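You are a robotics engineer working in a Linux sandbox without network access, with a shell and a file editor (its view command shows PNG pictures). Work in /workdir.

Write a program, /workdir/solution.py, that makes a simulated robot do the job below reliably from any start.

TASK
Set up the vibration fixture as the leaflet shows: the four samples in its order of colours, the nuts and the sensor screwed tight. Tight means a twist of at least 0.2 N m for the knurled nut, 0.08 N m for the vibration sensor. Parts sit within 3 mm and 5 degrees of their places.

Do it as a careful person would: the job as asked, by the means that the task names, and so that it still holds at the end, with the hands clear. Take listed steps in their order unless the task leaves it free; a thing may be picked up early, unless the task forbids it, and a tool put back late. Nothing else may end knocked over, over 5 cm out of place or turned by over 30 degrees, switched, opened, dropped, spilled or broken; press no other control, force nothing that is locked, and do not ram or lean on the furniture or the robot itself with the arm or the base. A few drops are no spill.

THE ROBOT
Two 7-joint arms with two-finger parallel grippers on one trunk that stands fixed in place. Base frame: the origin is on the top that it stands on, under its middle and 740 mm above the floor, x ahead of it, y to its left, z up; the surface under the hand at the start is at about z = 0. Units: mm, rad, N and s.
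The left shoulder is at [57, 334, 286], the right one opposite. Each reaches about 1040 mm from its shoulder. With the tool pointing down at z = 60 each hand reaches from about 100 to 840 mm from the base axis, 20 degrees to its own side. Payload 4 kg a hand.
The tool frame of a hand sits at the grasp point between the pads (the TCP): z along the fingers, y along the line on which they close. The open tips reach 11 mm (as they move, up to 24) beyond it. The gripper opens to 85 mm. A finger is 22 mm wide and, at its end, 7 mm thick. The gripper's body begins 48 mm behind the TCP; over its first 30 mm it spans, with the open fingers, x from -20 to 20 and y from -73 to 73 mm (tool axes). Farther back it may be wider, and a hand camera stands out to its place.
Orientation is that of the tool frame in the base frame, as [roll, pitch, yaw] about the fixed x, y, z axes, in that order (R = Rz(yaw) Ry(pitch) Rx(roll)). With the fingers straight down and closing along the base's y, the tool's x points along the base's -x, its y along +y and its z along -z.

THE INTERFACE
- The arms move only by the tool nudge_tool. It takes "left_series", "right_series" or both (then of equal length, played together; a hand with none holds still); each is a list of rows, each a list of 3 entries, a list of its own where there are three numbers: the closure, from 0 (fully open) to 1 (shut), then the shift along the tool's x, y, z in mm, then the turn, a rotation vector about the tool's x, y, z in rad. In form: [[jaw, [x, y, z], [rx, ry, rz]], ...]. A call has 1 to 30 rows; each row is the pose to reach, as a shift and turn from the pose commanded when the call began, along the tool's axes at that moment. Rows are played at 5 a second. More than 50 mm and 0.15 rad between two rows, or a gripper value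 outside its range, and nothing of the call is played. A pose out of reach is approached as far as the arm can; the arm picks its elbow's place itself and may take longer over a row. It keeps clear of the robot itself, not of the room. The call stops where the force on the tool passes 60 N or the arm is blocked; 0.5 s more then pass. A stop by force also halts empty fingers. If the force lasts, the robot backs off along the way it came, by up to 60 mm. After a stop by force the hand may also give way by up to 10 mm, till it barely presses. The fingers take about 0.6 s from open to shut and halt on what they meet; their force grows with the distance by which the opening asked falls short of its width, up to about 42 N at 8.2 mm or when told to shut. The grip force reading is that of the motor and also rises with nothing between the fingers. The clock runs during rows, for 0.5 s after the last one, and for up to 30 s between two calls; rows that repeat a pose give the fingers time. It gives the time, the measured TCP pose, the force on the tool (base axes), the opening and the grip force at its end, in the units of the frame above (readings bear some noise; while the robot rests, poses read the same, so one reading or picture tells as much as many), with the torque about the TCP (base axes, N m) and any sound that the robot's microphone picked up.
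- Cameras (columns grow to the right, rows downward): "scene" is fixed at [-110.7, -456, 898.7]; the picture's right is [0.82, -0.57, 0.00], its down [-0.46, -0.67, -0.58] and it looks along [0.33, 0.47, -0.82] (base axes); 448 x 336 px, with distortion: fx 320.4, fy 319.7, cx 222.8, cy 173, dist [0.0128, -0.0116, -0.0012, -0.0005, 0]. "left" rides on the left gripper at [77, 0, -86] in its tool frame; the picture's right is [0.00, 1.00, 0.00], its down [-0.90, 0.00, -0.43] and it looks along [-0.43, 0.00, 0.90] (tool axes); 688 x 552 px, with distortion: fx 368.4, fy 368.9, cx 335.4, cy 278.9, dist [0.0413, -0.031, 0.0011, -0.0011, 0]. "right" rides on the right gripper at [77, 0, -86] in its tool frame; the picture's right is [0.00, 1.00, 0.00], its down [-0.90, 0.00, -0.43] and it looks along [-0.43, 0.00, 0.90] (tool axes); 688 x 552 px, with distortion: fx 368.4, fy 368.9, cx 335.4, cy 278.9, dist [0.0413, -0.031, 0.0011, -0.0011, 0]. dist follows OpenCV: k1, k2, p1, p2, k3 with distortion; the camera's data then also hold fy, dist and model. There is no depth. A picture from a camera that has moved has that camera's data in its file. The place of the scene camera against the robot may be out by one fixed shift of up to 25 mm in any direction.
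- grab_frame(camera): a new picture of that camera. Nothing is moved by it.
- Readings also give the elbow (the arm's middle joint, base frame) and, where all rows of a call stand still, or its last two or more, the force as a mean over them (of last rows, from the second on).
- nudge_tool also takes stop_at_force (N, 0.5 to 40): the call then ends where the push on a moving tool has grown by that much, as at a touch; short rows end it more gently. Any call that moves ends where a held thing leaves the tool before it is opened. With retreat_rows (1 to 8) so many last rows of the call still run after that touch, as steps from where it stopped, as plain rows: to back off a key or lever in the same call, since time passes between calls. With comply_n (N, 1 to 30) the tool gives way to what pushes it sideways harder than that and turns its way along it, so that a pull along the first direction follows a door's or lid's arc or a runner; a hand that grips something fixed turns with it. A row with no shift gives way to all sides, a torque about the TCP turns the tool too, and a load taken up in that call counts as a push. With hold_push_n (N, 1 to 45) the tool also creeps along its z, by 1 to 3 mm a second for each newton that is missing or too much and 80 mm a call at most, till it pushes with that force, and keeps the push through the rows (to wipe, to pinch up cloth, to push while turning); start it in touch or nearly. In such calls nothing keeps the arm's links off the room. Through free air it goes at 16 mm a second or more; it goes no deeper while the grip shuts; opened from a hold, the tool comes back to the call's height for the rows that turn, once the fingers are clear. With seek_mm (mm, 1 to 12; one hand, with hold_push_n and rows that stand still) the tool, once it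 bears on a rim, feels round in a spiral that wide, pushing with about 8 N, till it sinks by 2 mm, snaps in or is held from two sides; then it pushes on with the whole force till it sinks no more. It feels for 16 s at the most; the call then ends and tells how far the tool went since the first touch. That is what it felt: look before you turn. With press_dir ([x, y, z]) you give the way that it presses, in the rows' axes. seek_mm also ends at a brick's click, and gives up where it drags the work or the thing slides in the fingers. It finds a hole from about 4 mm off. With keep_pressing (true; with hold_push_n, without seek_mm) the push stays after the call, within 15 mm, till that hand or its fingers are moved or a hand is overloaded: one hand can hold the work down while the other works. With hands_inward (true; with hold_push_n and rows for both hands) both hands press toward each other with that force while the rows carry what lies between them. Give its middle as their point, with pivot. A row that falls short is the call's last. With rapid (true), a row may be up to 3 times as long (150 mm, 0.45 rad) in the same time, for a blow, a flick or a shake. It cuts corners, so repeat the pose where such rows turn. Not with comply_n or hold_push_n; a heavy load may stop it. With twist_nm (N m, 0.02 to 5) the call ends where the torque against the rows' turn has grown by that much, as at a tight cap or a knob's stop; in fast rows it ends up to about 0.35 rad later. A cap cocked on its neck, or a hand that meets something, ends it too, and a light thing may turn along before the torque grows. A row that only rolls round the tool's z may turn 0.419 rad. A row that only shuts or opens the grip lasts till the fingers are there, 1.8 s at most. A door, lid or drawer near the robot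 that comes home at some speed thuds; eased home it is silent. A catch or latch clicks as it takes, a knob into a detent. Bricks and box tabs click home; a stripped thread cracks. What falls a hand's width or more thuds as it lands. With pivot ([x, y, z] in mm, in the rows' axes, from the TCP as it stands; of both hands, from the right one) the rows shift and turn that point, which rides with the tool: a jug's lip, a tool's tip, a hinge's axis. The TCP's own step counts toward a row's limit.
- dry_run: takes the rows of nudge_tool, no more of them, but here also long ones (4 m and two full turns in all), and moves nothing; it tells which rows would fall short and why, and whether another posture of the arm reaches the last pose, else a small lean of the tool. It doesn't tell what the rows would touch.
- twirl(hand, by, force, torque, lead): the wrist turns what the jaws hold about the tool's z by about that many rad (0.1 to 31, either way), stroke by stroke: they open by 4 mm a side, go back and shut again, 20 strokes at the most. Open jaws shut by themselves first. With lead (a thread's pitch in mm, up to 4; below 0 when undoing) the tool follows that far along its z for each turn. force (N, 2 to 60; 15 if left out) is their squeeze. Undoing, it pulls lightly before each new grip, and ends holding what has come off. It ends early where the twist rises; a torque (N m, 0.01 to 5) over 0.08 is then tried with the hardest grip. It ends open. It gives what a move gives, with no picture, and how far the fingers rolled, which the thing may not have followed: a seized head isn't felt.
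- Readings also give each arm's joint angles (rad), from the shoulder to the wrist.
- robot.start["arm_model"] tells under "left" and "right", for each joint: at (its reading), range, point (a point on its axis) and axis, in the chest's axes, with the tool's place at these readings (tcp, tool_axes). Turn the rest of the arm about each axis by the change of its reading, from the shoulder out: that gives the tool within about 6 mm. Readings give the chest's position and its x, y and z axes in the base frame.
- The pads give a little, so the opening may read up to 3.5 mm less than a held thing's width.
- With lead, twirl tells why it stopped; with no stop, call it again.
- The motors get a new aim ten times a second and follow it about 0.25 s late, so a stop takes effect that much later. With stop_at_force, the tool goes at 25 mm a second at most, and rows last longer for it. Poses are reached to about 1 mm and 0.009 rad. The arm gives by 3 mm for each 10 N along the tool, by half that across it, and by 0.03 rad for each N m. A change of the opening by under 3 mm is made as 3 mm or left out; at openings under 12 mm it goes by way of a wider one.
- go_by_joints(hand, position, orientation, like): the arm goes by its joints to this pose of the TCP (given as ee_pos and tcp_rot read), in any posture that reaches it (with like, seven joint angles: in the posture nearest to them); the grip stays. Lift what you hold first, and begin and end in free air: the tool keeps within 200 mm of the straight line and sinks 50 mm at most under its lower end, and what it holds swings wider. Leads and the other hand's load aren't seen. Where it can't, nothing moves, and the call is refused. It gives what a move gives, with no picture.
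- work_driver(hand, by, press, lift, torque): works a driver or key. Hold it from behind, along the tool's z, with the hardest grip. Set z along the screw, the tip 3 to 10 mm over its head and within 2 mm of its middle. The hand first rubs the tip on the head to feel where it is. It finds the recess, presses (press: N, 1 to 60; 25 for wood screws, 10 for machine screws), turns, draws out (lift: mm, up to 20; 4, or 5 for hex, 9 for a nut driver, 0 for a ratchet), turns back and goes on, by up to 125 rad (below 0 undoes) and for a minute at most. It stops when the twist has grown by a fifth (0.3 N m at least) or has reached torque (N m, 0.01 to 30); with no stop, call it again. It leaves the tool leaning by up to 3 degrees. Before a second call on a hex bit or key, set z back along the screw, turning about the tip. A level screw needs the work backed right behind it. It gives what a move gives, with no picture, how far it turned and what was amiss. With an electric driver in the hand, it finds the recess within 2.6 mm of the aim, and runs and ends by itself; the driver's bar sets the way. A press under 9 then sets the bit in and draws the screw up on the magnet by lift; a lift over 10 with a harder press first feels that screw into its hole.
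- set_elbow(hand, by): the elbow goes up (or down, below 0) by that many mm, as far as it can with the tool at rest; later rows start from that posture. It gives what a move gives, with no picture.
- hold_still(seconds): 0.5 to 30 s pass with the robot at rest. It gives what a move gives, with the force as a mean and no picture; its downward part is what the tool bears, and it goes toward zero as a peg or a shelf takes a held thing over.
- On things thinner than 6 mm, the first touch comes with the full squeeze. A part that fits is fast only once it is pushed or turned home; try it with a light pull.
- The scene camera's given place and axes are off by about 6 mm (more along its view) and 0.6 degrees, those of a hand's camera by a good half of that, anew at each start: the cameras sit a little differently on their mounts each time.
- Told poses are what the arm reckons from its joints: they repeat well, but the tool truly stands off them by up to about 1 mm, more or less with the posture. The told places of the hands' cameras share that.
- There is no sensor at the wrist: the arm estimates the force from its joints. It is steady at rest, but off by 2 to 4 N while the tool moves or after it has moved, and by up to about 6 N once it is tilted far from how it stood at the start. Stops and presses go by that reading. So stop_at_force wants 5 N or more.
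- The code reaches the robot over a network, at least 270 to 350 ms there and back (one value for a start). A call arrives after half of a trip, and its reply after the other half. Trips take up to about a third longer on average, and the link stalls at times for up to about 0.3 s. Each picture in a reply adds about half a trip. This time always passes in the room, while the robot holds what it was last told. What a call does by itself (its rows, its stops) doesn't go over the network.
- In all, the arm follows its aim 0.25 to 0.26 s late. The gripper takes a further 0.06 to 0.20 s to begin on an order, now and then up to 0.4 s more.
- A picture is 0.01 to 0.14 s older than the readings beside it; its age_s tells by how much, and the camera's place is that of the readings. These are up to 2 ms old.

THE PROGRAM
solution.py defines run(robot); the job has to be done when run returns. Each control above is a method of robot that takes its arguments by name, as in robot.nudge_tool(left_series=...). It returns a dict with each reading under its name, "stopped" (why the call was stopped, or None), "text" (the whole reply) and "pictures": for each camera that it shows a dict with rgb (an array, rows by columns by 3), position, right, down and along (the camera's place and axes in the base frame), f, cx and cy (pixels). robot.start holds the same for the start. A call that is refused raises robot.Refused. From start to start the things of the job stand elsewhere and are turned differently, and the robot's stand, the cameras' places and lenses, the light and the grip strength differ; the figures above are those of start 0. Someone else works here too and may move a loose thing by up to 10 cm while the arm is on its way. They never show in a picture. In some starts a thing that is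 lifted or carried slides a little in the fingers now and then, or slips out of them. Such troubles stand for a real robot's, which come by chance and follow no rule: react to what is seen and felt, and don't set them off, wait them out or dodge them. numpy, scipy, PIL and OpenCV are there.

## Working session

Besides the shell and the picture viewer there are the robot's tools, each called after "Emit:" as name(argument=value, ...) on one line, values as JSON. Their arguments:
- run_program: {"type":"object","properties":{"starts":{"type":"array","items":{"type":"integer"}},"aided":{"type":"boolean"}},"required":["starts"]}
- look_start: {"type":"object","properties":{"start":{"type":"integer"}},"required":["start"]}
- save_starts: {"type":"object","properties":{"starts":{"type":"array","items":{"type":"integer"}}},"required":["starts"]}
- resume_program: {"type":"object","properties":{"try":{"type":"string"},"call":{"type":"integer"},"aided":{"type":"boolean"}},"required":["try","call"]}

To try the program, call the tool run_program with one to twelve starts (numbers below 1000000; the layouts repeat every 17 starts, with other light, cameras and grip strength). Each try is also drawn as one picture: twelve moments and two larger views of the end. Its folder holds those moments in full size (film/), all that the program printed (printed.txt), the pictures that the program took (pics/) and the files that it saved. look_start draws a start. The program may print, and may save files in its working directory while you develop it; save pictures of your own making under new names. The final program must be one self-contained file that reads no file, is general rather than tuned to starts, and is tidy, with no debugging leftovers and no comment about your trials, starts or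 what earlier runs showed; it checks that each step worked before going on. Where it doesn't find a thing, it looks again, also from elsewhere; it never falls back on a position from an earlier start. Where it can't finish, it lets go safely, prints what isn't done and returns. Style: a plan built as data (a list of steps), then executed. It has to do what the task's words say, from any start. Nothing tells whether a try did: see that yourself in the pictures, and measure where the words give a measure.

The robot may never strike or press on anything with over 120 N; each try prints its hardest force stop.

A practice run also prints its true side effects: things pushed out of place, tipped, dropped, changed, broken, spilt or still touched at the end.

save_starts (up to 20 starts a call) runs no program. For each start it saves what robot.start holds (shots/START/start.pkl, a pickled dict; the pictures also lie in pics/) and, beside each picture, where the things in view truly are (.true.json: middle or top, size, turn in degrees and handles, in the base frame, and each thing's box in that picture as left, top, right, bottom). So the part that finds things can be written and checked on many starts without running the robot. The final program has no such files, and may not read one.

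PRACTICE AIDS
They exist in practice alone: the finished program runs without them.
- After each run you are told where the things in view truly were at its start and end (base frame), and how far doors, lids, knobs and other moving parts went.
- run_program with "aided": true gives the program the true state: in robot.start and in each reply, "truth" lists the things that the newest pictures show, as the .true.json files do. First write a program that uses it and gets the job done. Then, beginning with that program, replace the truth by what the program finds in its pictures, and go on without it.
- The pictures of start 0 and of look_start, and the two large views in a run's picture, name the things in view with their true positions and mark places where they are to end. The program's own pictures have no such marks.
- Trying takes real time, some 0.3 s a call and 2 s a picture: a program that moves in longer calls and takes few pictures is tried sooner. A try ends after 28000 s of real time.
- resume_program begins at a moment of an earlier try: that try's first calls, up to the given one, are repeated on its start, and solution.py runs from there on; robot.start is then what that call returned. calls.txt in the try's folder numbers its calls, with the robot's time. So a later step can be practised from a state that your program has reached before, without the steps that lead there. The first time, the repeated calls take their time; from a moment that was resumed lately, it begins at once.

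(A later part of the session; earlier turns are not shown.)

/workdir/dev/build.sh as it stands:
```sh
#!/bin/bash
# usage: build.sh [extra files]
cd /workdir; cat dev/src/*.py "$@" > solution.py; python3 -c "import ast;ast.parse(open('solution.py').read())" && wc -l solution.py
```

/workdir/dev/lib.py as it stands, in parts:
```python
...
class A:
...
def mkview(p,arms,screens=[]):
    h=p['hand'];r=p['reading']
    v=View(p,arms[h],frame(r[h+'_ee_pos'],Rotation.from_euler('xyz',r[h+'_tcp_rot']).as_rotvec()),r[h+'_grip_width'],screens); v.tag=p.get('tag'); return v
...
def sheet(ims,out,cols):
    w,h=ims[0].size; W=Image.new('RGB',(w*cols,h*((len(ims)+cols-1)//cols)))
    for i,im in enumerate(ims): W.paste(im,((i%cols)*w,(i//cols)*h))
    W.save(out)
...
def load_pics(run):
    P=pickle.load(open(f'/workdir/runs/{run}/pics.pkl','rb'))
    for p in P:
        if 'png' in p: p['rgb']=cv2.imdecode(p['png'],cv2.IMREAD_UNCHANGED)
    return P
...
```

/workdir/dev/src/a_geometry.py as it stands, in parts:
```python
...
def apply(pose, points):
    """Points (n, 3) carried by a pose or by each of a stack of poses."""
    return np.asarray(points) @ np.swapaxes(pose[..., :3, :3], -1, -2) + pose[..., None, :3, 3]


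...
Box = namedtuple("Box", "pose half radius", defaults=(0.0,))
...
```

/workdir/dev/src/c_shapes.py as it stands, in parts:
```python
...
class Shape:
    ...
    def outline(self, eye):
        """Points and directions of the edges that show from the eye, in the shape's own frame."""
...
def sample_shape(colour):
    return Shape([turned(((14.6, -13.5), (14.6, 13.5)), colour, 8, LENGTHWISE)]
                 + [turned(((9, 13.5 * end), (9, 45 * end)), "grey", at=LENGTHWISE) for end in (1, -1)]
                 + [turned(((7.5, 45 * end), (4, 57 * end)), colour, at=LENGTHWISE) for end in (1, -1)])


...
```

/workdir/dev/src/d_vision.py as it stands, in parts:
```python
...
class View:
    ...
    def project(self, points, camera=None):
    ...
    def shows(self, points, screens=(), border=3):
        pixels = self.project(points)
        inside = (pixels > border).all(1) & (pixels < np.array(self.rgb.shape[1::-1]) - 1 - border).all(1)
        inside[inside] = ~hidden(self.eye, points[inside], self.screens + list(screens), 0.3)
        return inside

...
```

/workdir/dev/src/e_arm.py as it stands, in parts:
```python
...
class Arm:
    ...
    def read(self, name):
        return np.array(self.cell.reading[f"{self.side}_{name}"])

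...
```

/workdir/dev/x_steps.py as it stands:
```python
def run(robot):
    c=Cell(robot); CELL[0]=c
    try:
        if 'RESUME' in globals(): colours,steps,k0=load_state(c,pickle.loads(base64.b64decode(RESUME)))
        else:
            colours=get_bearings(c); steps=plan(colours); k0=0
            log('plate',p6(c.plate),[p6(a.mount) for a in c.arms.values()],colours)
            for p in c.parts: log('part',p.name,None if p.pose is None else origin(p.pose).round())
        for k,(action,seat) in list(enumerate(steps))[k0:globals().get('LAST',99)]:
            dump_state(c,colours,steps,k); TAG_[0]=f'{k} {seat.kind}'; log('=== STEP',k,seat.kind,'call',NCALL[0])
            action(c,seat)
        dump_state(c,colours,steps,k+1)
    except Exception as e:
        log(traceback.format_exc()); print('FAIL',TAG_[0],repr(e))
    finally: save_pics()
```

View /workdir/dev/m1.png

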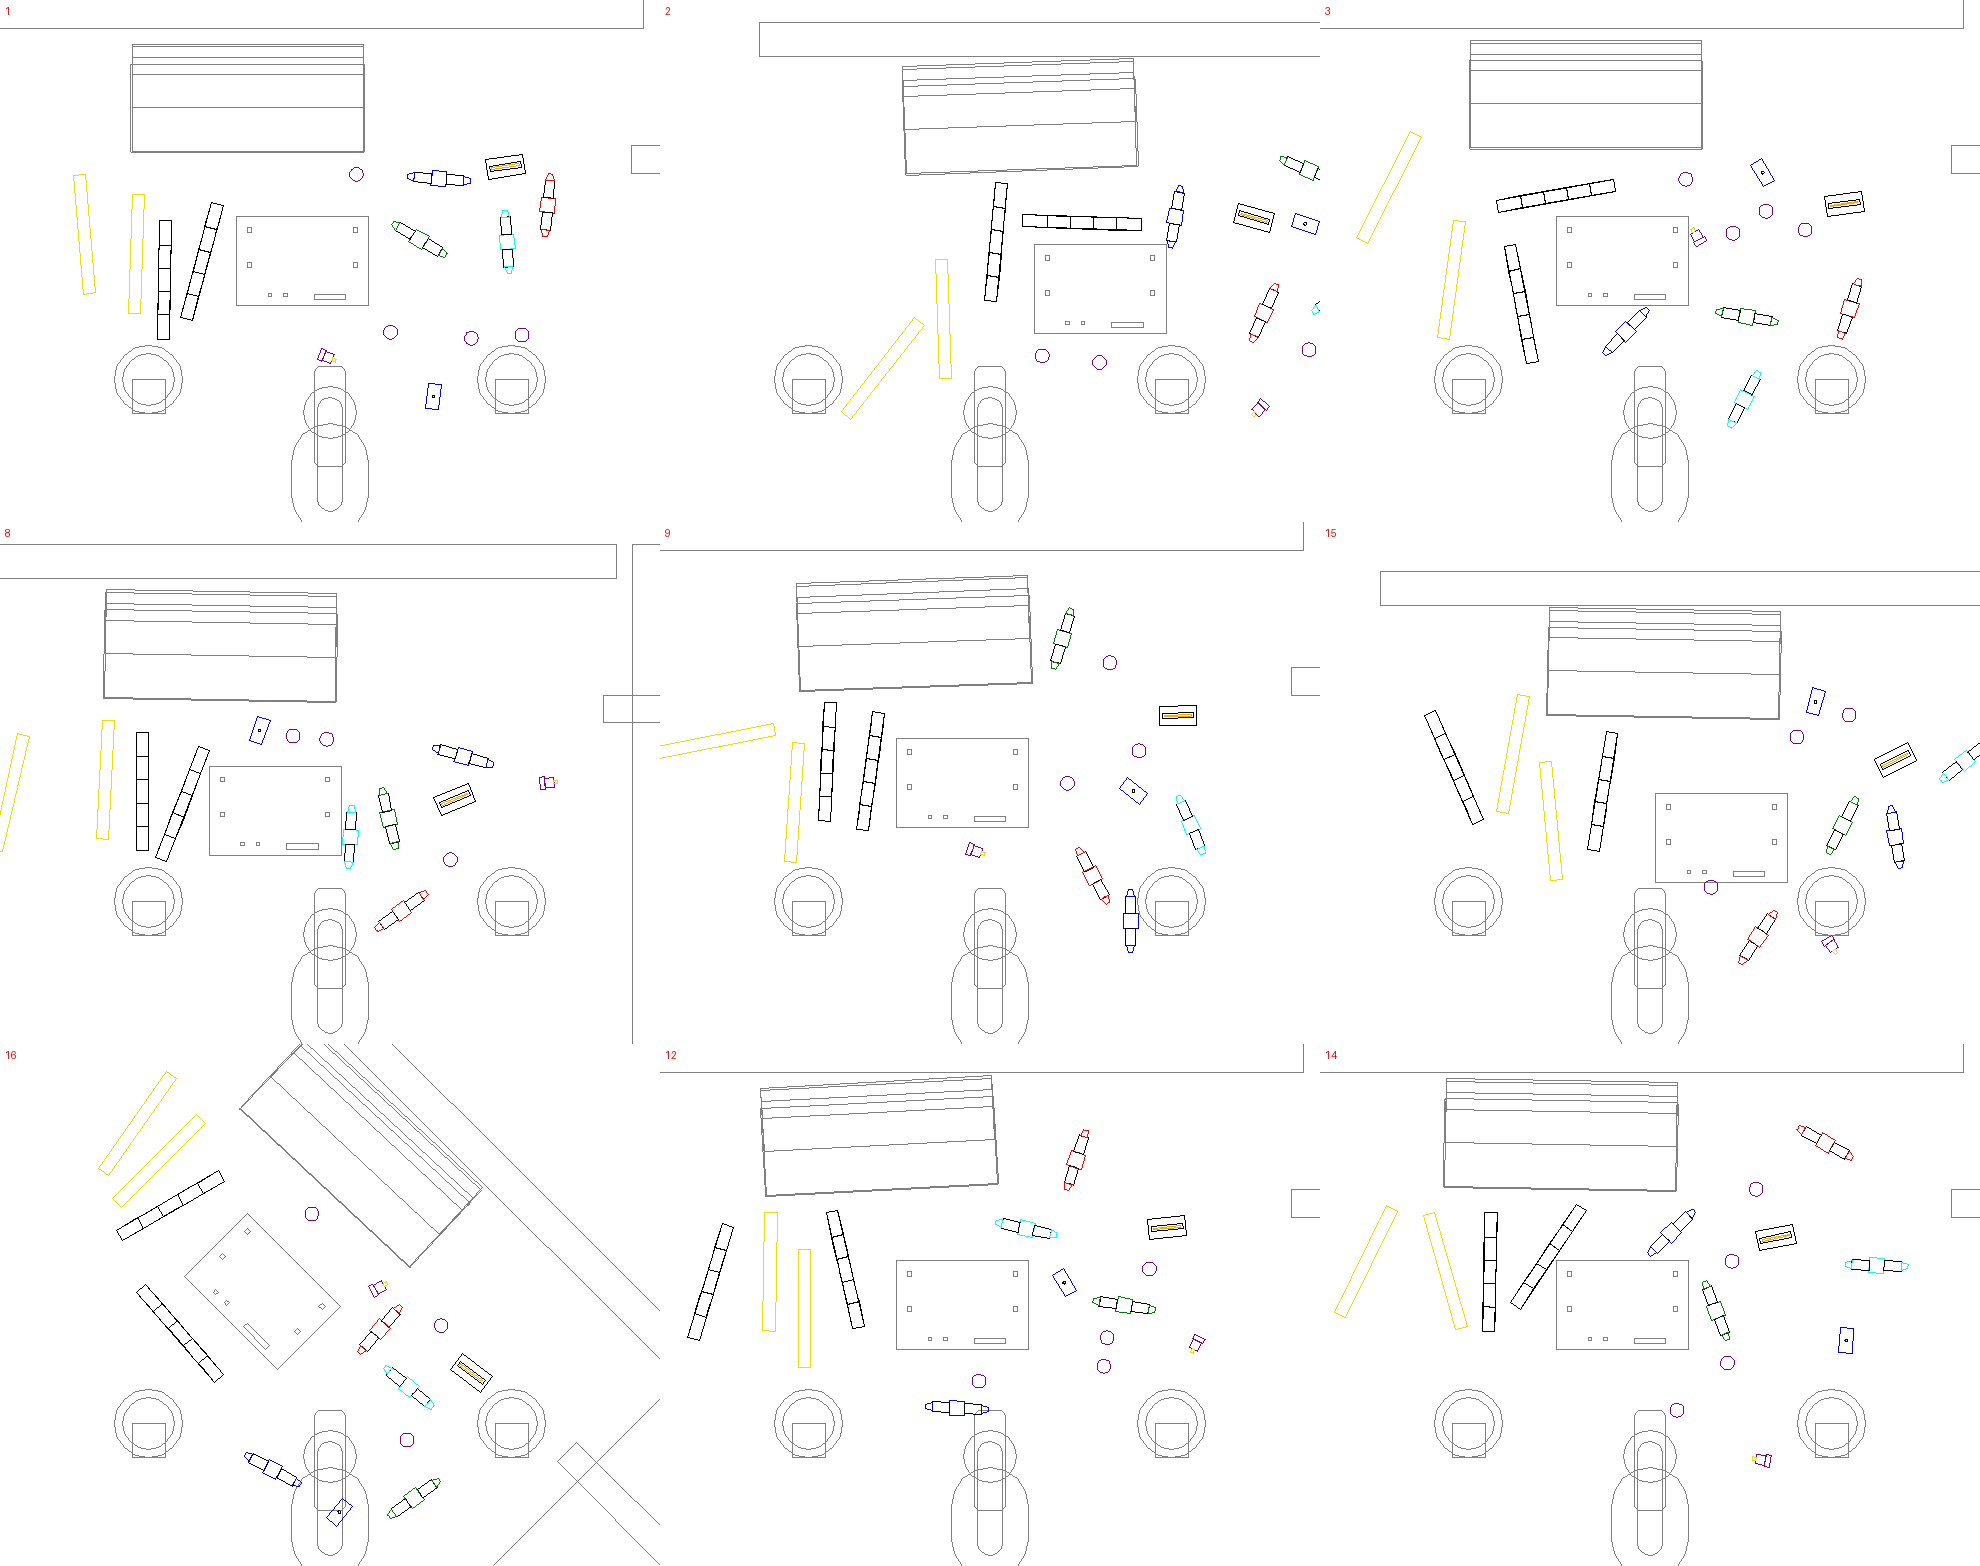

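```bash
cd /workdir && cp dev/t.py dev/ev_plan.py && dev/build.sh dev/hooks.py dev/x_steps.py
```

```text
1719 solution.py
```

Emit:
run_program(starts=[0,11,13])

```text
start 0: the program ran to its end; ended at 967 s after 451 calls; force stops 0; side effects: wv nut0 is still touched; picture: runs/009_start0/film.png
truly, at the start (base frame, mm): vee saddle middle [334.0, 217.0, 10.0], turned -11.0 degrees; clamp bar middle [255.0, 345.0, 6.0], turned -175.0 degrees; vee saddle middle [341.0, 291.0, 10.0], turned -179.0 degrees; clamp bar middle [261.0, 453.0, 6.0], turned 21.0 degrees; red mated pair middle [502.0, -163.0, 13.0], turned -161.0 degrees; blue mated pair middle [392.0, -77.0, 13.0], turned -78.0 degrees; white mated pair middle [378.0, -377.0, 13.0], turned 162.0 degrees; green mated pair middle [212.0, -388.0, 13.0], turned -180.0 degrees; sensor block middle [367.0, -256.0, 14.0], turned 75.0 degrees; lot tag middle [294.0, -258.0, 31.0], turned -103.0 degrees; knurled nut middle [434.0, 33.0, 8.0], turned 129.0 degrees; knurled nut middle [166.0, -154.0, 8.0], turned 117.0 degrees; knurled nut middle [154.0, 19.0, 8.0], turned -65.0 degrees; knurled nut middle [259.0, -116.0, 8.0], turned 171.0 degrees; vibration sensor middle [394.0, -151.0, 9.0], turned 163.0 degrees; leaflet middle [583.0, 151.0, 133.0], turned -92.0 degrees
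truly, at the end (base frame, mm): vee saddle middle [268.0, 51.0, 28.0], turned 90.0 degrees; clamp bar middle [267.0, 50.0, 56.0], turned -90.0 degrees; vee saddle middle [332.0, 51.0, 28.0], turned -90.0 degrees; clamp bar middle [332.0, 50.0, 59.0], turned 90.0 degrees; red mated pair middle [300.0, 114.0, 41.0], turned -90.0 degrees; blue mated pair middle [300.0, 72.0, 41.0], turned -90.0 degrees; white mated pair middle [300.0, 30.0, 41.0], turned 90.0 degrees; green mated pair middle [300.0, -12.0, 41.0], turned -90.0 degrees; knurled nut middle [435.0, 32.0, 72.0], turned 129.0 degrees; knurled nut middle [332.0, 146.0, 68.0], turned -65.0 degrees; knurled nut middle [154.0, 19.0, 8.0], turned -65.0 degrees; knurled nut middle [259.0, -116.0, 8.0], turned 171.0 degrees; vibration sensor middle [394.0, -151.0, 9.0], turned 163.0 degrees; leaflet middle [583.0, 151.0, 133.0], turned -92.0 degrees; tag holder middle [294.0, -258.0, 12.0], turned -103.0 degrees
FAIL 9 nut NoWay('the left hand finds no way up')

start 11: the program ran to its end; ended at 244 s after 120 calls; force stops 0; side effects: wv saddle0 is still touched; picture: runs/009_start11/film.png
truly, at the start (base frame, mm): vee saddle middle [249.0, 236.0, 10.0], turned 9.0 degrees; clamp bar middle [274.0, 423.0, 6.0], turned 161.0 degrees; vee saddle middle [300.0, 309.0, 10.0], turned 8.0 degrees; clamp bar middle [424.0, 99.0, 6.0], turned 87.0 degrees; red mated pair middle [410.0, -102.0, 13.0], turned 3.0 degrees; blue mated pair middle [132.0, 32.0, 13.0], turned -4.0 degrees; white mated pair middle [228.0, -373.0, 13.0], turned 35.0 degrees; green mated pair middle [293.0, -201.0, 13.0], turned -22.0 degrees; sensor block middle [180.0, -199.0, 14.0], turned -152.0 degrees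; lot tag middle [450.0, -262.0, 31.0], turned -111.0 degrees; knurled nut middle [205.0, -267.0, 8.0], turned -105.0 degrees; knurled nut middle [404.0, -379.0, 8.0], turned 67.0 degrees; knurled nut middle [70.0, -108.0, 8.0], turned 132.0 degrees; vibration sensor middle [197.0, -111.0, 9.0], turned -173.0 degrees; tag holder middle [450.0, -262.0, 12.0], turned -111.0 degrees; leaflet middle [574.0, 130.0, 133.0], turned -90.0 degrees
truly, at the end (base frame, mm): vee saddle middle [167.0, 249.0, 10.0], turned 8.0 degrees; clamp bar middle [274.0, 423.0, 6.0], turned 161.0 degrees; vee saddle middle [332.0, 50.0, 28.0], turned 90.0 degrees; red mated pair middle [410.0, -102.0, 13.0], turned 3.0 degrees; blue mated pair middle [132.0, 32.0, 13.0], turned -4.0 degrees; white mated pair middle [228.0, -373.0, 13.0], turned 35.0 degrees; green mated pair middle [293.0, -201.0, 13.0], turned -22.0 degrees; sensor block middle [180.0, -199.0, 14.0], turned -152.0 degrees; lot tag middle [450.0, -262.0, 31.0], turned -111.0 degrees; knurled nut middle [205.0, -267.0, 8.0], turned -105.0 degrees; knurled nut middle [404.0, -379.0, 8.0], turned 67.0 degrees; knurled nut middle [70.0, -108.0, 8.0], turned 132.0 degrees; vibration sensor middle [197.0, -111.0, 9.0], turned -173.0 degrees; leaflet middle [574.0, 130.0, 133.0], turned -90.0 degrees
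FAIL 1 saddle Trouble('the fingers met something on their way to the saddle')

start 13: the program ran to its end; ended at 622 s after 364 calls; force stops 0; side effects: none; picture: runs/009_start13/film.png
truly, at the start (base frame, mm): vee saddle middle [226.0, 212.0, 10.0], turned 180.0 degrees; clamp bar middle [333.0, 352.0, 6.0], turned -4.0 degrees; vee saddle middle [241.0, 285.0, 10.0], turned -10.0 degrees; clamp bar middle [244.0, 475.0, 6.0], turned 17.0 degrees; red mated pair middle [469.0, -237.0, 13.0], turned 169.0 degrees; blue mated pair middle [210.0, -399.0, 13.0], turned 54.0 degrees; white mated pair middle [237.0, -275.0, 13.0], turned 55.0 degrees; green mated pair middle [484.0, -391.0, 13.0], turned 55.0 degrees; sensor block middle [129.0, 6.0, 14.0], turned -169.0 degrees; lot tag middle [392.0, -257.0, 31.0], turned -96.0 degrees; knurled nut middle [147.0, -78.0, 8.0], turned 142.0 degrees; knurled nut middle [399.0, -56.0, 8.0], turned 55.0 degrees; knurled nut middle [236.0, -132.0, 8.0], turned -50.0 degrees; knurled nut middle [394.0, -156.0, 8.0], turned -119.0 degrees; vibration sensor middle [409.0, 173.0, 9.0], turned 78.0 degrees; leaflet middle [573.0, 136.0, 133.0], turned -92.0 degrees
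truly, at the end (base frame, mm): vee saddle middle [332.0, 51.0, 28.0], turned 90.0 degrees; clamp bar middle [379.0, 392.0, 6.0], turned -4.0 degrees; vee saddle middle [268.0, 51.0, 28.0], turned -90.0 degrees; clamp bar middle [331.0, 50.0, 56.0], turned 90.0 degrees; red mated pair middle [301.0, 114.0, 41.0], turned 90.0 degrees; blue mated pair middle [300.0, 72.0, 41.0], turned 90.0 degrees; white mated pair middle [300.0, 30.0, 41.0], turned 90.0 degrees; green mated pair middle [301.0, -12.0, 41.0], turned 90.0 degrees; sensor block middle [129.0, 6.0, 14.0], turned -169.0 degrees; lot tag middle [392.0, -257.0, 31.0], turned -96.0 degrees; knurled nut middle [147.0, -78.0, 8.0], turned 142.0 degrees; knurled nut middle [399.0, -56.0, 8.0], turned 55.0 degrees; knurled nut middle [236.0, -132.0, 8.0], turned -50.0 degrees; knurled nut middle [394.0, -156.0, 8.0], turned -119.0 degrees; vibration sensor middle [409.0, 173.0, 9.0], turned 78.0 degrees; leaflet middle [573.0, 136.0, 133.0], turned -92.0 degrees
FAIL 7 bar Trouble('the fingers did not close on the bar as they should')
```

```bash
cd /workdir; grep -n "STEP" runs/009_start0/log.txt; awk '/STEP 0/,/STEP 1/' runs/009_start0/log.txt | cut -c9-200; awk '/STEP 6/,/STEP 7/' runs/009_start0/log.txt | cut -c9-200 | tail -32
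```

```text
103:[  255] === STEP 0 saddle call 119
147:[  312] === STEP 1 saddle call 151
191:[  371] === STEP 2 red sample call 183
235:[  421] === STEP 3 blue sample call 215
279:[  470] === STEP 4 white sample call 247
324:[  527] === STEP 5 green sample call 281
370:[  589] === STEP 6 bar call 316
415:[  646] === STEP 7 bar call 349
459:[  703] === STEP 8 nut call 381
508:[ 1091] === STEP 9 nut call 418
=== STEP 0 saddle call 119
> take left saddle [341. 292.  10.] grip 0
121 nudge l16  t=274 [361.2 292.5  92.5] F [ 1.4 -1.   1.2] M [ 0.08  0.06 -0.08] w 85.3 
122 PIC 25 left
    fit SADDLE [ 0.37 -0.35  0.  ] [0.   0.   0.08] 0.96
    fit SADDLE [ 0.37 -0.35  0.  ] [0.   0.   0.08] 0.96
123 nudge l3  t=277 [361.  292.4  92.4] F [ 1.5 -1.   1.1] M [ 0.09  0.08 -0.08] w 36.7 
124 nudge l1  t=278 [357.3 293.   93.3] F [1.2 0.9 0.8] M [-0.07  0.09 -0.01] w 36.7 
125 nudge l6 {'stop_at_force': 10.0} t=281 [345.6 291.   28.6] F [1.2 0.2 1.2] M [-0.09  0.1   0.18] w 36.7 
126 nudge l3  t=283 [345.7 291.2  28.8] F [ 1.4 -0.1  1.1] M [-0.14  0.15  0.11] w 22.0 
127 nudge l6  t=286 [357.2 292.3  93.2] F [-0.5  0.7 -2.3] M [-0.14 -0.06 -0.13] w 22.0 
128 PIC 26 left
    fit SADDLE [-0.17  0.3   0.22] [-0.01 -0.5  -0.04] 0.83
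130 nudge l19  t=291 [331.5  54.5 121.4] F [0.9 0.9 0.1] M [-0.2   0.08 -0.01] w 22.0 
> line_up 
131 PIC 27 left
    fit SADDLE [ 0.02 -1.65 -0.79] [-0.05 -0.34  0.09] 0.87
    fit PLATE [0.05 0.06 0.55] [0.02 0.1  0.07] 0.94
132 nudge l2  t=293 [331.2  56.  104.3] F [ 0.6  0.8 -0.3] M [0.12 0.22 0.12] w 22.0 
133 nudge l1  t=294 [331.7  54.3 103.9] F [ 1.   0.6 -0.5] M [0.11 0.3  0.1 ] w 22.0 
134 nudge l1  t=296 [330.8  55.1 104.5] F [ 0.8  0.4 -0.9] M [0.2  0.23 0.07] w 22.0 
135 PIC 28 left
    fit SADDLE [0.07 0.35 0.27] [0.01 0.1  0.  ] 0.89
    fit PLATE [0.08 0.26 0.45] [ 0.06 -0.    0.07] 0.97
136 nudge l1  t=297 [332.3  54.9 103.9] F [ 0.4  0.4 -1. ] M [-0.02  0.14  0.  ] w 22.0 
137 nudge l1  t=298 [331.1  55.6 104.8] F [ 0.9  0.5 -0.8] M [ 0.01  0.23 -0.16] w 22.0 
138 nudge l1  t=300 [331.2  56.  104. ] F [ 0.6  1.1 -0.7] M [-0.03  0.19 -0.18] w 22.0 
139 PIC 29 left
    fit SADDLE [ 0.25 -0.07  0.04] [-0.01 -0.08  0.03] 0.88
    fit PLATE [0.29 0.15 0.36] [0.04 0.01 0.08] 0.96
140 nudge l1  t=301 [332.   55.2 104.6] F [ 0.8  0.4 -0.8] M [-0.02  0.27 -0.19] w 22.0 
141 nudge l1  t=302 [331.6  54.8 104.1] F [1.  0.5 0.3] M [ 0.02  0.34 -0.11] w 22.0 
142 nudge l1  t=304 [331.1  55.5 104.2] F [ 2.1  0.6 -0.4] M [ 0.08  0.3  -0.09] w 22.0 
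143 PIC 30 left
    fit SADDLE [-0.3  -0.02 -0.13] [-0.02 -0.03 -0.01] 0.89
    fit PLATE [-0.06  0.33  0.4 ] [ 0.05 -0.01  0.08] 0.97
144 nudge l1  t=305 [331.4  55.6 104.6] F [ 1.1  1.2 -0.6] M [-0.03  0.2  -0.02] w 22.0 
145 nudge l1  t=306 [331.1  55.3 103.8] F [ 1.1  1.3 -0.2] M [-0.03  0.17 -0.1 ] w 22.0 
146 nudge l1  t=307 [331.3  55.7 104.3] F [ 1.   0.6 -0.1] M [ 0.09  0.18 -0.09] w 22.0 
147 nudge l15 {'stop_at_force': 7.0} t=311 [331.7  54.9  46.8] F [2.3 0.1 2. ] M [ 0.07  0.   -0.18] w 22.0 
148 nudge l3  t=313 [331.9  55.4  45.8] F [1.8 0.  2.4] M [-0.14 -0.04 -0.17] w 27.7 
149 nudge l3  t=314 [331.3  55.3 130.3] F [ 1.9 -0.4  1.2] M [ 0.06  0.31 -0.22] w 27.7 
150 nudge l3  t=317 [331.5  55.1 129.9] F [ 1.7 -0.2  1.2] M [ 0.05  0.25 -0.21] w 85.3 
151 PIC 31 left
=== STEP 1 saddle call 151
328 nudge l17  t=587 [333.3  53.  122.2] F [0.5 1.1 0.7] M [-0.02  0.03 -0.06] w 22.0 
> line_up 
329 PIC 69 left
    fit BAR [-0.36 -0.28 -0.27] [-0.   -0.4  -0.06] 0.94
    fit PLATE [-0.32  0.44  0.55] [0.02 0.1  0.12] 0.89
330 nudge l2  t=589 [332.1  54.8 103.8] F [1.2 2.  0.8] M [-0.18  0.13  0.06] w 22.0 
331 nudge l1  t=590 [331.7  55.2 105.2] F [1.3 2.  0.1] M [-0.16  0.11 -0.04] w 22.0 
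332 nudge l1  t=591 [331.9  53.9 104.2] F [ 0.2  1.7 -0.5] M [-0.16  0.15 -0.08] w 22.0 
333 PIC 70 left
    fit BAR [ 1.79 -0.13 -0.15] [-0.   -0.06 -0.01] 0.94
    fit PLATE [-0.07  0.23  0.4 ] [0.03 0.   0.09] 0.95
334 nudge l1  t=592 [331.4  55.5 103.6] F [0.3 0.8 0.1] M [-0.01  0.14 -0.03] w 22.0 
335 nudge l1  t=594 [332.3  56.  104.5] F [ 0.5  1.5 -0.6] M [-0.21  0.1  -0.09] w 22.0 
336 nudge l1  t=595 [331.6  55.1 103.9] F [ 0.8  1.4 -0.6] M [-0.25  0.13 -0.08] w 22.0 
337 PIC 71 left
    fit BAR [-0.47 -0.44  0.44] [-0.01  0.11 -0.02] 0.93
    fit PLATE [-0.01  0.22  0.32] [0.05 0.02 0.13] 0.93
338 nudge l1  t=596 [331.8  55.2 104.3] F [ 1.4  1.5 -0.3] M [-0.28  0.23 -0.17] w 22.0 
339 nudge l1  t=598 [331.7  55.2 104.4] F [ 1.8  0.6 -1.2] M [-0.11  0.22 -0.22] w 22.0 
340 nudge l1  t=599 [331.5  55.5 104.7] F [ 1.7  1.1 -1. ] M [-0.06  0.19 -0.29] w 22.0 
341 PIC 72 left
    fit BAR [-0.03  0.11  0.13] [0.   0.06 0.01] 0.94
    fit PLATE [-0.04  0.59  0.42] [0.03 0.01 0.12] 0.94
342 nudge l1  t=600 [331.6  55.3 104.6] F [ 1.8  1.3 -0.5] M [-0.04  0.28 -0.29] w 22.0 
343 nudge l1  t=601 [331.4  55.5 104.3] F [ 1.7  1.4 -0.5] M [-0.03  0.26 -0.26] w 22.0 
344 nudge l1  t=602 [331.9  56.2 104.9] F [ 0.9  1.2 -1.2] M [-0.1   0.13 -0.2 ] w 22.0 
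345 nudge l7 {'stop_at_force': 7.0} t=605 [331.7  56.4  78. ] F [0.7 0.8 3. ] M [-0.08  0.21 -0.05] w 22.0 
346 nudge l3  t=606 [331.7  56.1  77.1] F [0.1 0.1 2.2] M [ 0.05  0.13 -0.04] w 27.4 
347 nudge l2  t=608 [331.2  56.2 131.1] F [1.  0.8 0. ] M [-0.12  0.23 -0.09] w 27.4 
348 nudge l3  t=610 [331.2  56.2 130.6] F [ 0.6  0.7 -0.1] M [-0.11  0.16 -0.06] w 85.3 
349 PIC 73 left
=== STEP 7 bar call 349
```

```bash
cd /workdir && awk '/STEP 8/,/STEP 10/' runs/009_start0/log.txt | cut -c9-520 | grep -v "^  *File\|^    [a-z]"
```

```text
=== STEP 8 nut call 381
> take left nut [ 167. -154.    8.] grip 0
383 nudge l6  t=660 [ 165.7 -154.4   91.1] F [ 0.  -0.7  0.8] M [0.15 0.04 0.09] w 85.3 
384 PIC 81 left
385 nudge l3  t=662 [ 166.  -154.1   91.2] F [ 0.4 -0.7  0.5] M [0.15 0.06 0.05] w 40.3 
386 nudge l1  t=663 [ 166.9 -152.6   92.2] F [0.6 0.2 0.4] M [-0.13  0.   -0.11] w 40.3 
387 nudge l6 {'stop_at_force': 10.0} t=667 [ 166.2 -154.    25.9] F [-0.1  2.   0.8] M [-0.38 -0.1   0.15] w 40.3 
388 nudge l3  t=669 [ 166.3 -154.1   26.3] F [-0.2  1.8  1.1] M [-0.36 -0.1   0.15] w 25.9 
389 nudge l6  t=671 [ 167.1 -153.2   90.9] F [0.7 0.6 0. ] M [-0.12  0.03 -0.03] w 25.9 
390 PIC 82 left
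392 nudge l14  t=676 [333.2 144.4 118.3] F [0.5 0.3 0.3] M [-0.15 -0.16 -0.07] w 25.9 
> line_up 
393 PIC 83 left
394 nudge l2  t=678 [331.7 144.5 102.6] F [0.5 1.5 1.8] M [-0.07 -0.02  0.23] w 25.9 
395 nudge l1  t=679 [331.8 144.6 103. ] F [0.7 1.5 1.7] M [-0.08  0.    0.22] w 25.9 
396 nudge l1  t=680 [332.4 146.  102.8] F [0.1 1.8 1.7] M [-0.2  -0.12  0.19] w 25.9 
397 PIC 84 left
398 nudge l1  t=682 [331.6 144.1 102.8] F [-0.1  1.7  1.7] M [-0.15 -0.16  0.16] w 25.9 
399 nudge l1  t=683 [332.  145.2 102.5] F [-0.6  1.6  1. ] M [-0.21 -0.29  0.17] w 25.9 
400 nudge l1  t=684 [332.3 145.  103.5] F [-0.6  1.2  0.8] M [-0.16 -0.2   0.1 ] w 25.9 
401 PIC 85 left
402 nudge l1  t=686 [331.6 144.7 102.2] F [-0.1  2.   1.4] M [-0.22 -0.13  0.01] w 25.9 
403 nudge l1  t=687 [332.9 143.9 103.5] F [-0.6  1.8  1.3] M [-0.28 -0.17 -0.07] w 25.9 
404 nudge l1  t=688 [331.7 144.9 103. ] F [-0.6  1.3  0.2] M [-0.13 -0.13  0.01] w 25.9 
405 PIC 86 left
406 nudge l1  t=690 [331.6 144.6 102.5] F [-0.1  2.2  0.2] M [-0.25 -0.04 -0.04] w 25.9 
407 nudge l1  t=691 [332.2 144.2 103.7] F [-0.1  2.3 -0.7] M [-0.32 -0.04 -0.06] w 25.9 
408 nudge l1  t=692 [331.9 143.9 103.4] F [-0.1  1.8 -0.5] M [-0.32 -0.07 -0.06] w 25.9 
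409 nudge l4 {'stop_at_force': 7.0} t=694 [331.6 144.1  98.5] F [0.4 1.8 0.8] M [-0.32  0.03  0.16] w 25.9 left joints allow a turn about the tool's z of: [3.316, -5.236] stopped in row 4 (left hand): the force on the tool changed by as much as was asked; the commanded pose now lies on the row's line, as far along as the tool got
410 twirl  {'hand': 'left', 'by': 6.3, 'force': 20, 'torque': 0.06, 'lead': 1.25} t=727 [331.9 146.4  97.8] F [-0.2 -0.2  1.3] M [-0.04 -0.24  0.01] w 38.5 fingers rolled: 6.301 strokes: 4
411 PIC 87 left
412 twirl  {'hand': 'left', 'by': 25, 'force': 20, 'torque': 0.06, 'lead': 1.25} t=795 [331.6 145.8  95.5] F [0.1 0.6 0.1] M [-0.15 -0.1  -0.09] w 38.2 fingers rolled: 15.533 strokes: 6
413 twirl  {'hand': 'left', 'by': 25, 'force': 20, 'torque': 0.06, 'lead': 1.25} t=865 [331.9 146.2  92.7] F [-0.3  0.3  0.9] M [-0.15 -0.2   0.13] w 38.2 fingers rolled: 12.566 strokes: 5
414 twirl  {'hand': 'left', 'by': 25, 'force': 20, 'torque': 0.06, 'lead': 1.25} t=936 [332.1 146.8  89.5] F [-0.5  0.   0.7] M [ 0.07 -0.26  0.06] w 38.2 fingers rolled: 12.566 strokes: 5
415 nudge l3  t=938 [332.1 146.8  89.5] F [-0.3 -0.4  0.6] M [ 0.12 -0.25  0.05] w 29.9 
416 nudge l2  t=939 [332.1 146.9 130.7] F [-1.3  1.1  0.9] M [-0.27 -0.29 -0.15] w 29.9 
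417 nudge l3  t=941 [332.  146.7 130.3] F [-1.2  1.   0.9] M [-0.25 -0.27 -0.17] w 85.3 
418 PIC 88 left
=== STEP 9 nut call 418
> take left nut [435.  33.   8.] grip 0
420 nudge l4  t=945 [435.3  33.1  91.3] F [-1.1  0.   0.4] M [-0.3  -0.12  0.11] w 85.3 
421 PIC 89 left
422 nudge l3  t=947 [435.1  33.3  91.6] F [-1.4  0.5  0.2] M [-0.32 -0.1   0.11] w 40.7 
423 nudge l1  t=948 [434.   32.8  91.4] F [0.1 0.9 0.1] M [-0.31 -0.07  0.03] w 40.7 
424 nudge l6 {'stop_at_force': 10.0} t=952 [434.6  33.8  26.2] F [0.8 0.1 1.1] M [-0.09 -0.04  0.3 ] w 40.7 
425 nudge l3  t=954 [434.9  33.9  26.6] F [1.1 0.3 1.3] M [-0.14 -0.06  0.29] w 25.6 
426 nudge l6  t=956 [435.   33.1  91.4] F [-0.8  0.7  0.3] M [-0.16 -0.26 -0.1 ] w 25.6 
427 PIC 90 left
428 dry left hand would fall short: row 10, 11, 12, 13, 14, 15, 16, 17, 18, 19, 20, 21, 22, 23 (row 10: join
429 dry left hand would fall short: row 12, 13, 14, 15, 16, 17, 18, 19, 20, 21, 22, 23, 24, 25 (row 12: join
430 dry left hand would fall short: row 15, 16, 17, 18, 19, 20, 21, 22, 23, 24, 25, 26, 27, 28 (row 15: join
431 dry left hand would fall short: row 11, 12, 13, 14, 15, 16, 17, 18, 19, 20, 21, 22, 23, 24 (row 11: join
432 dry left hand would fall short: row 13, 14, 15, 16, 17, 18, 19, 20, 21, 22, 23, 24, 25, 26 (row 13: join
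433 dry left hand would fall short: row 16, 17, 18, 19, 20, 21, 22, 23, 24, 25, 26, 27, 28, 29 (row 16: join
434 dry left hand would fall short: row 5, 6, 13, 14, 15, 16, 17, 18, 19, 20, 21, 22, 23, 24, 25, 26 (row 5:
435 dry left hand would fall short: row 2, 3, 4, 5, 6, 7, 8, 9, 15, 16, 17, 18, 19, 20, 21, 22, 23, 24, 25, 
436 dry left hand would fall short: row 6, 7, 8, 9, 10, 11 (row 6: joint 6, 7 at its end (1 is at the should
437 dry left hand would fall short: row 6, 7, 8, 9, 10, 11, 12, 13 (row 6: joint 6, 7 at its end (1 is at th
438 dry left hand would fall short: row 6, 7, 8, 9, 10, 11, 12, 13, 14, 15, 16, 17, 18 (row 6: joint 6, 7 at
439 dry left hand would fall short: row 6, 7, 8, 9, 10, 11, 12, 13, 14, 22, 23, 24, 25, 26 (row 6: joint 6, 
440 dry left hand would fall short: row 6, 7, 8, 9, 10, 11, 12, 13, 14, 15, 16, 17, 18, 19, 20, 21, 22, 23, 
441 dry left hand would fall short: row 2, 3, 10, 11, 12, 13 (row 2: joint 6, 7 at its end (1 is at the shou
442 dry left hand would fall short: row 1, 2, 3, 4, 5, 6, 12, 13, 14 (row 1: joint 6, 7 at its end (1 is at 
443 dry left hand would fall short: row 2, 3, 4, 5, 6, 7, 8, 9, 10, 11, 12, 13, 14, 15 (row 2: joint 6, 7 at
444 dry left hand would fall short: row 6, 7, 8, 9, 10, 11, 12 (row 6: joint 6, 7 at its end (1 is at the sh
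445 dry left hand would fall short: row 6, 7, 8, 9, 10, 11, 12, 13, 14, 15, 16 (row 6: joint 6, 7 at its end
446 dry left hand would fall short: row 6, 7, 8, 9, 10, 11, 12, 13, 14, 15, 16, 17, 18, 19, 20, 21 (row 6: j
447 dry left hand would fall short: row 6, 7, 8, 9, 10, 11, 12, 13, 14, 15, 16, 17, 18, 19, 20, 21, 22, 23, 
448 dry left hand would fall short: row 6, 7, 8, 9, 10, 11, 12, 13, 14, 23, 24, 25, 26, 27, 28 (row 6: joint
449 dry left hand would fall short: row 10, 11, 12, 13, 14, 15 (row 10: joint 6, 7 at its end (1 is at the s
450 dry left hand would fall short: row 4, 13, 14, 15, 16, 17 (row 4: joint 6, 7 at its end (1 is at the sho
451 dry left hand would fall short: row 3, 4, 5, 6, 7, 8, 9, 10, 11, 12, 13, 14, 15, 16, 17, 18, 19 (row 3: 
Traceback (most recent call last):
solution.py", line 1715, in run
on(c,seat)
~~^^^^^^^^
solution.py", line 1586, in fit
travel(*seat.way(cell.plate @ seat.pose @ like @ inv(arm.hold))[::-1])
~~~~~~^^^^^^^^^^^^^^^^^^^^^^^^^^^^^^^^^^^^^^^^^^^^^^^^^^^^^^^^^^^^^^^^
solution.py", line 924, in travel
e NoWay(f"the {self.side} hand finds no way up")
h>.NoWay: the left hand finds no way up
```

```bash
cd /workdir && cat > dev/t.py <<'EOF'
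exec(open('dev/lib.py').read())
P=load_pics('009_start0')
for i in (73,81,83,86,87,88,89,90): r=P[i]['reading']; print(i,np.array(r['left_joint angles']),r['left_elbow'],np.array(r['left_tcp_rot']))
print(P[87]['reading']['text']); print(P[86]['reading']['text'])
EOF
python3 dev/t.py; cat >> dev/lib.py <<'EOF'
def show_fits(run,idx,out='dev/m1.png',cols=3,scale=1.0):
    P=load_pics(run); F=pickle.load(open(f'/workdir/runs/{run}/fits.pkl','rb')); ims=[]
    for i in idx:
        p=P[i]; a=A(p['hand']); a.mount=p['mount']; v=mkview(p,{p['hand']:a})
        im=Image.fromarray(v.rgb).resize((int(688*scale),int(552*scale)),Image.BICUBIC); d=ImageDraw.Draw(im)
        for k,name,p0,p1,su,spread,axes,scr in F:
            if k==i:
                sh=globals().get(name) if name!='sample' else sample_shape('red')
                pts=apply(p1,sh.outline(apply(inv(p1),[v.eye])[0])[0]); pts=pts[v.shows(pts,[Box(*b) for b in scr])]
                for x,y in (v.project(pts)+.5)*scale: d.point((x,y),fill=(255,0,255) if name!='PLATE' else (0,200,0))
        im=im.rotate(180); ImageDraw.Draw(im).text((3,3),f'{i} {p["tag"]}',fill='red'); ims.append(im)
    sheet(ims,out,cols)
EOF
cat > dev/sf.py <<'EOF'
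exec(open('dev/lib.py').read())
idx=[int(a) for a in sys.argv[2:]]; n=len(idx)
show_fits(sys.argv[1],idx,cols=min(n,3) if n<=9 else 4,scale=1.0 if n<=6 else 0.7 if n<=9 else 0.6)
EOF
python3 dev/sf.py 009_start0 30 72 82 86 87 88
```

```text
73 [ 0.2   0.42 -0.56  2.12  0.07  0.51  0.81] [226.1, 303.0, 671.0] [ 3.14 -0.24 -1.57]
81 [ 1.18  0.7  -0.28  1.62  0.24  0.85  0.04] [167.9, 81.8, 608.0] [-3.14  0.   -1.6 ]
83 [ 0.36  0.38 -0.32  2.13  0.21  0.67  0.75] [206.9, 281.0, 676.9] [ 3.14  0.02 -1.58]
86 [ 0.34  0.41 -0.32  2.17  0.21  0.59  0.77] [218.0, 281.0, 672.9] [ 3.14 -0.01 -1.58]
87 [ 0.29  0.43 -0.39  2.17  0.29  0.59  0.69] [229.0, 285.7, 668.8] [ 3.13  0.   -1.58]
88 [-0.31  0.84 -1.44  2.12  0.95  1.11  2.94] [352.1, 435.0, 571.0] [-3.13  0.01  1.74]
89 [-0.01  1.38 -1.67  1.67  1.37  1.64  3.07] [471.9, 344.9, 370.0] [-3.14  0.    1.53]
90 [-0.01  1.38 -1.66  1.67  1.36  1.64  3.05] [471.9, 345.0, 373.0] [-3.14  0.    1.55]
time_s: 727.3
left_ee_pos: [331.9, 146.4, 97.8]
left_tcp_rot: [3.134, 0.004, -1.585]
left_wrist_force: [-0.2, -0.2, 1.3]
left_mean force: [-0.05, 0.06, 1.26]
left_moment: [-0.04, -0.24, 0.01]
left_grip_width: 38.5
left_finger_force: 0.1
left_joint angles: [0.29, 0.435, -0.389, 2.171, 0.29, 0.592, 0.695]
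left_elbow: [229.0, 285.7, 668.8]
right_ee_pos: [290.0, -720.2, 409.4]
right_tcp_rot: [-3.14, -0.002, 1.141]
right_wrist_force: [-1.8, 1.6, -1.5]
right_mean force: [-1.82, 1.62, -1.46]
right_moment: [-0.15, -0.16, -0.01]
right_grip_width: 85.3
right_finger_force: 0.1
right_joint angles: [-0.724, 0.356, 0.515, 1.126, -0.175, 1.703, 2.33]
right_elbow: [167.9, -434.0, 679.0]
chest position: [0.0, -0.0, 285.9]
chest axes: [[1.0, 0.0, 0.0], [0.0, 1.0, 0.0], [0.0, 0.0, 1.0]]
fingers rolled: 6.301
strokes: 4
time_s: 687.8
left_ee_pos: [331.7, 144.9, 103.0]
left_tcp_rot: [3.137, -0.007, -1.576]
left_wrist_force: [-0.6, 1.3, 0.2]
left_moment: [-0.13, -0.13, 0.01]
left_grip_width: 25.9
left_finger_force: 41.6
left_joint angles: [0.339, 0.408, -0.319, 2.173, 0.211, 0.59, 0.768]
left_elbow: [218.0, 281.0, 672.9]
right_ee_pos: [289.9, -720.2, 409.4]
right_tcp_rot: [-3.14, -0.002, 1.141]
right_wrist_force: [-1.9, 1.6, -1.4]
right_moment: [-0.14, -0.18, -0.01]
right_grip_width: 85.3
right_finger_force: 0.1
right_joint angles: [-0.723, 0.356, 0.517, 1.126, -0.175, 1.703, 2.33]
right_elbow: [167.9, -434.0, 679.0]
left joints allow a turn about the tool's z of: [3.316, -5.411]
chest position: [0.0, -0.0, 285.9]
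chest axes: [[1.0, 0.0, 0.0], [0.0, 1.0, 0.0], [0.0, 0.0, 1.0]]
```

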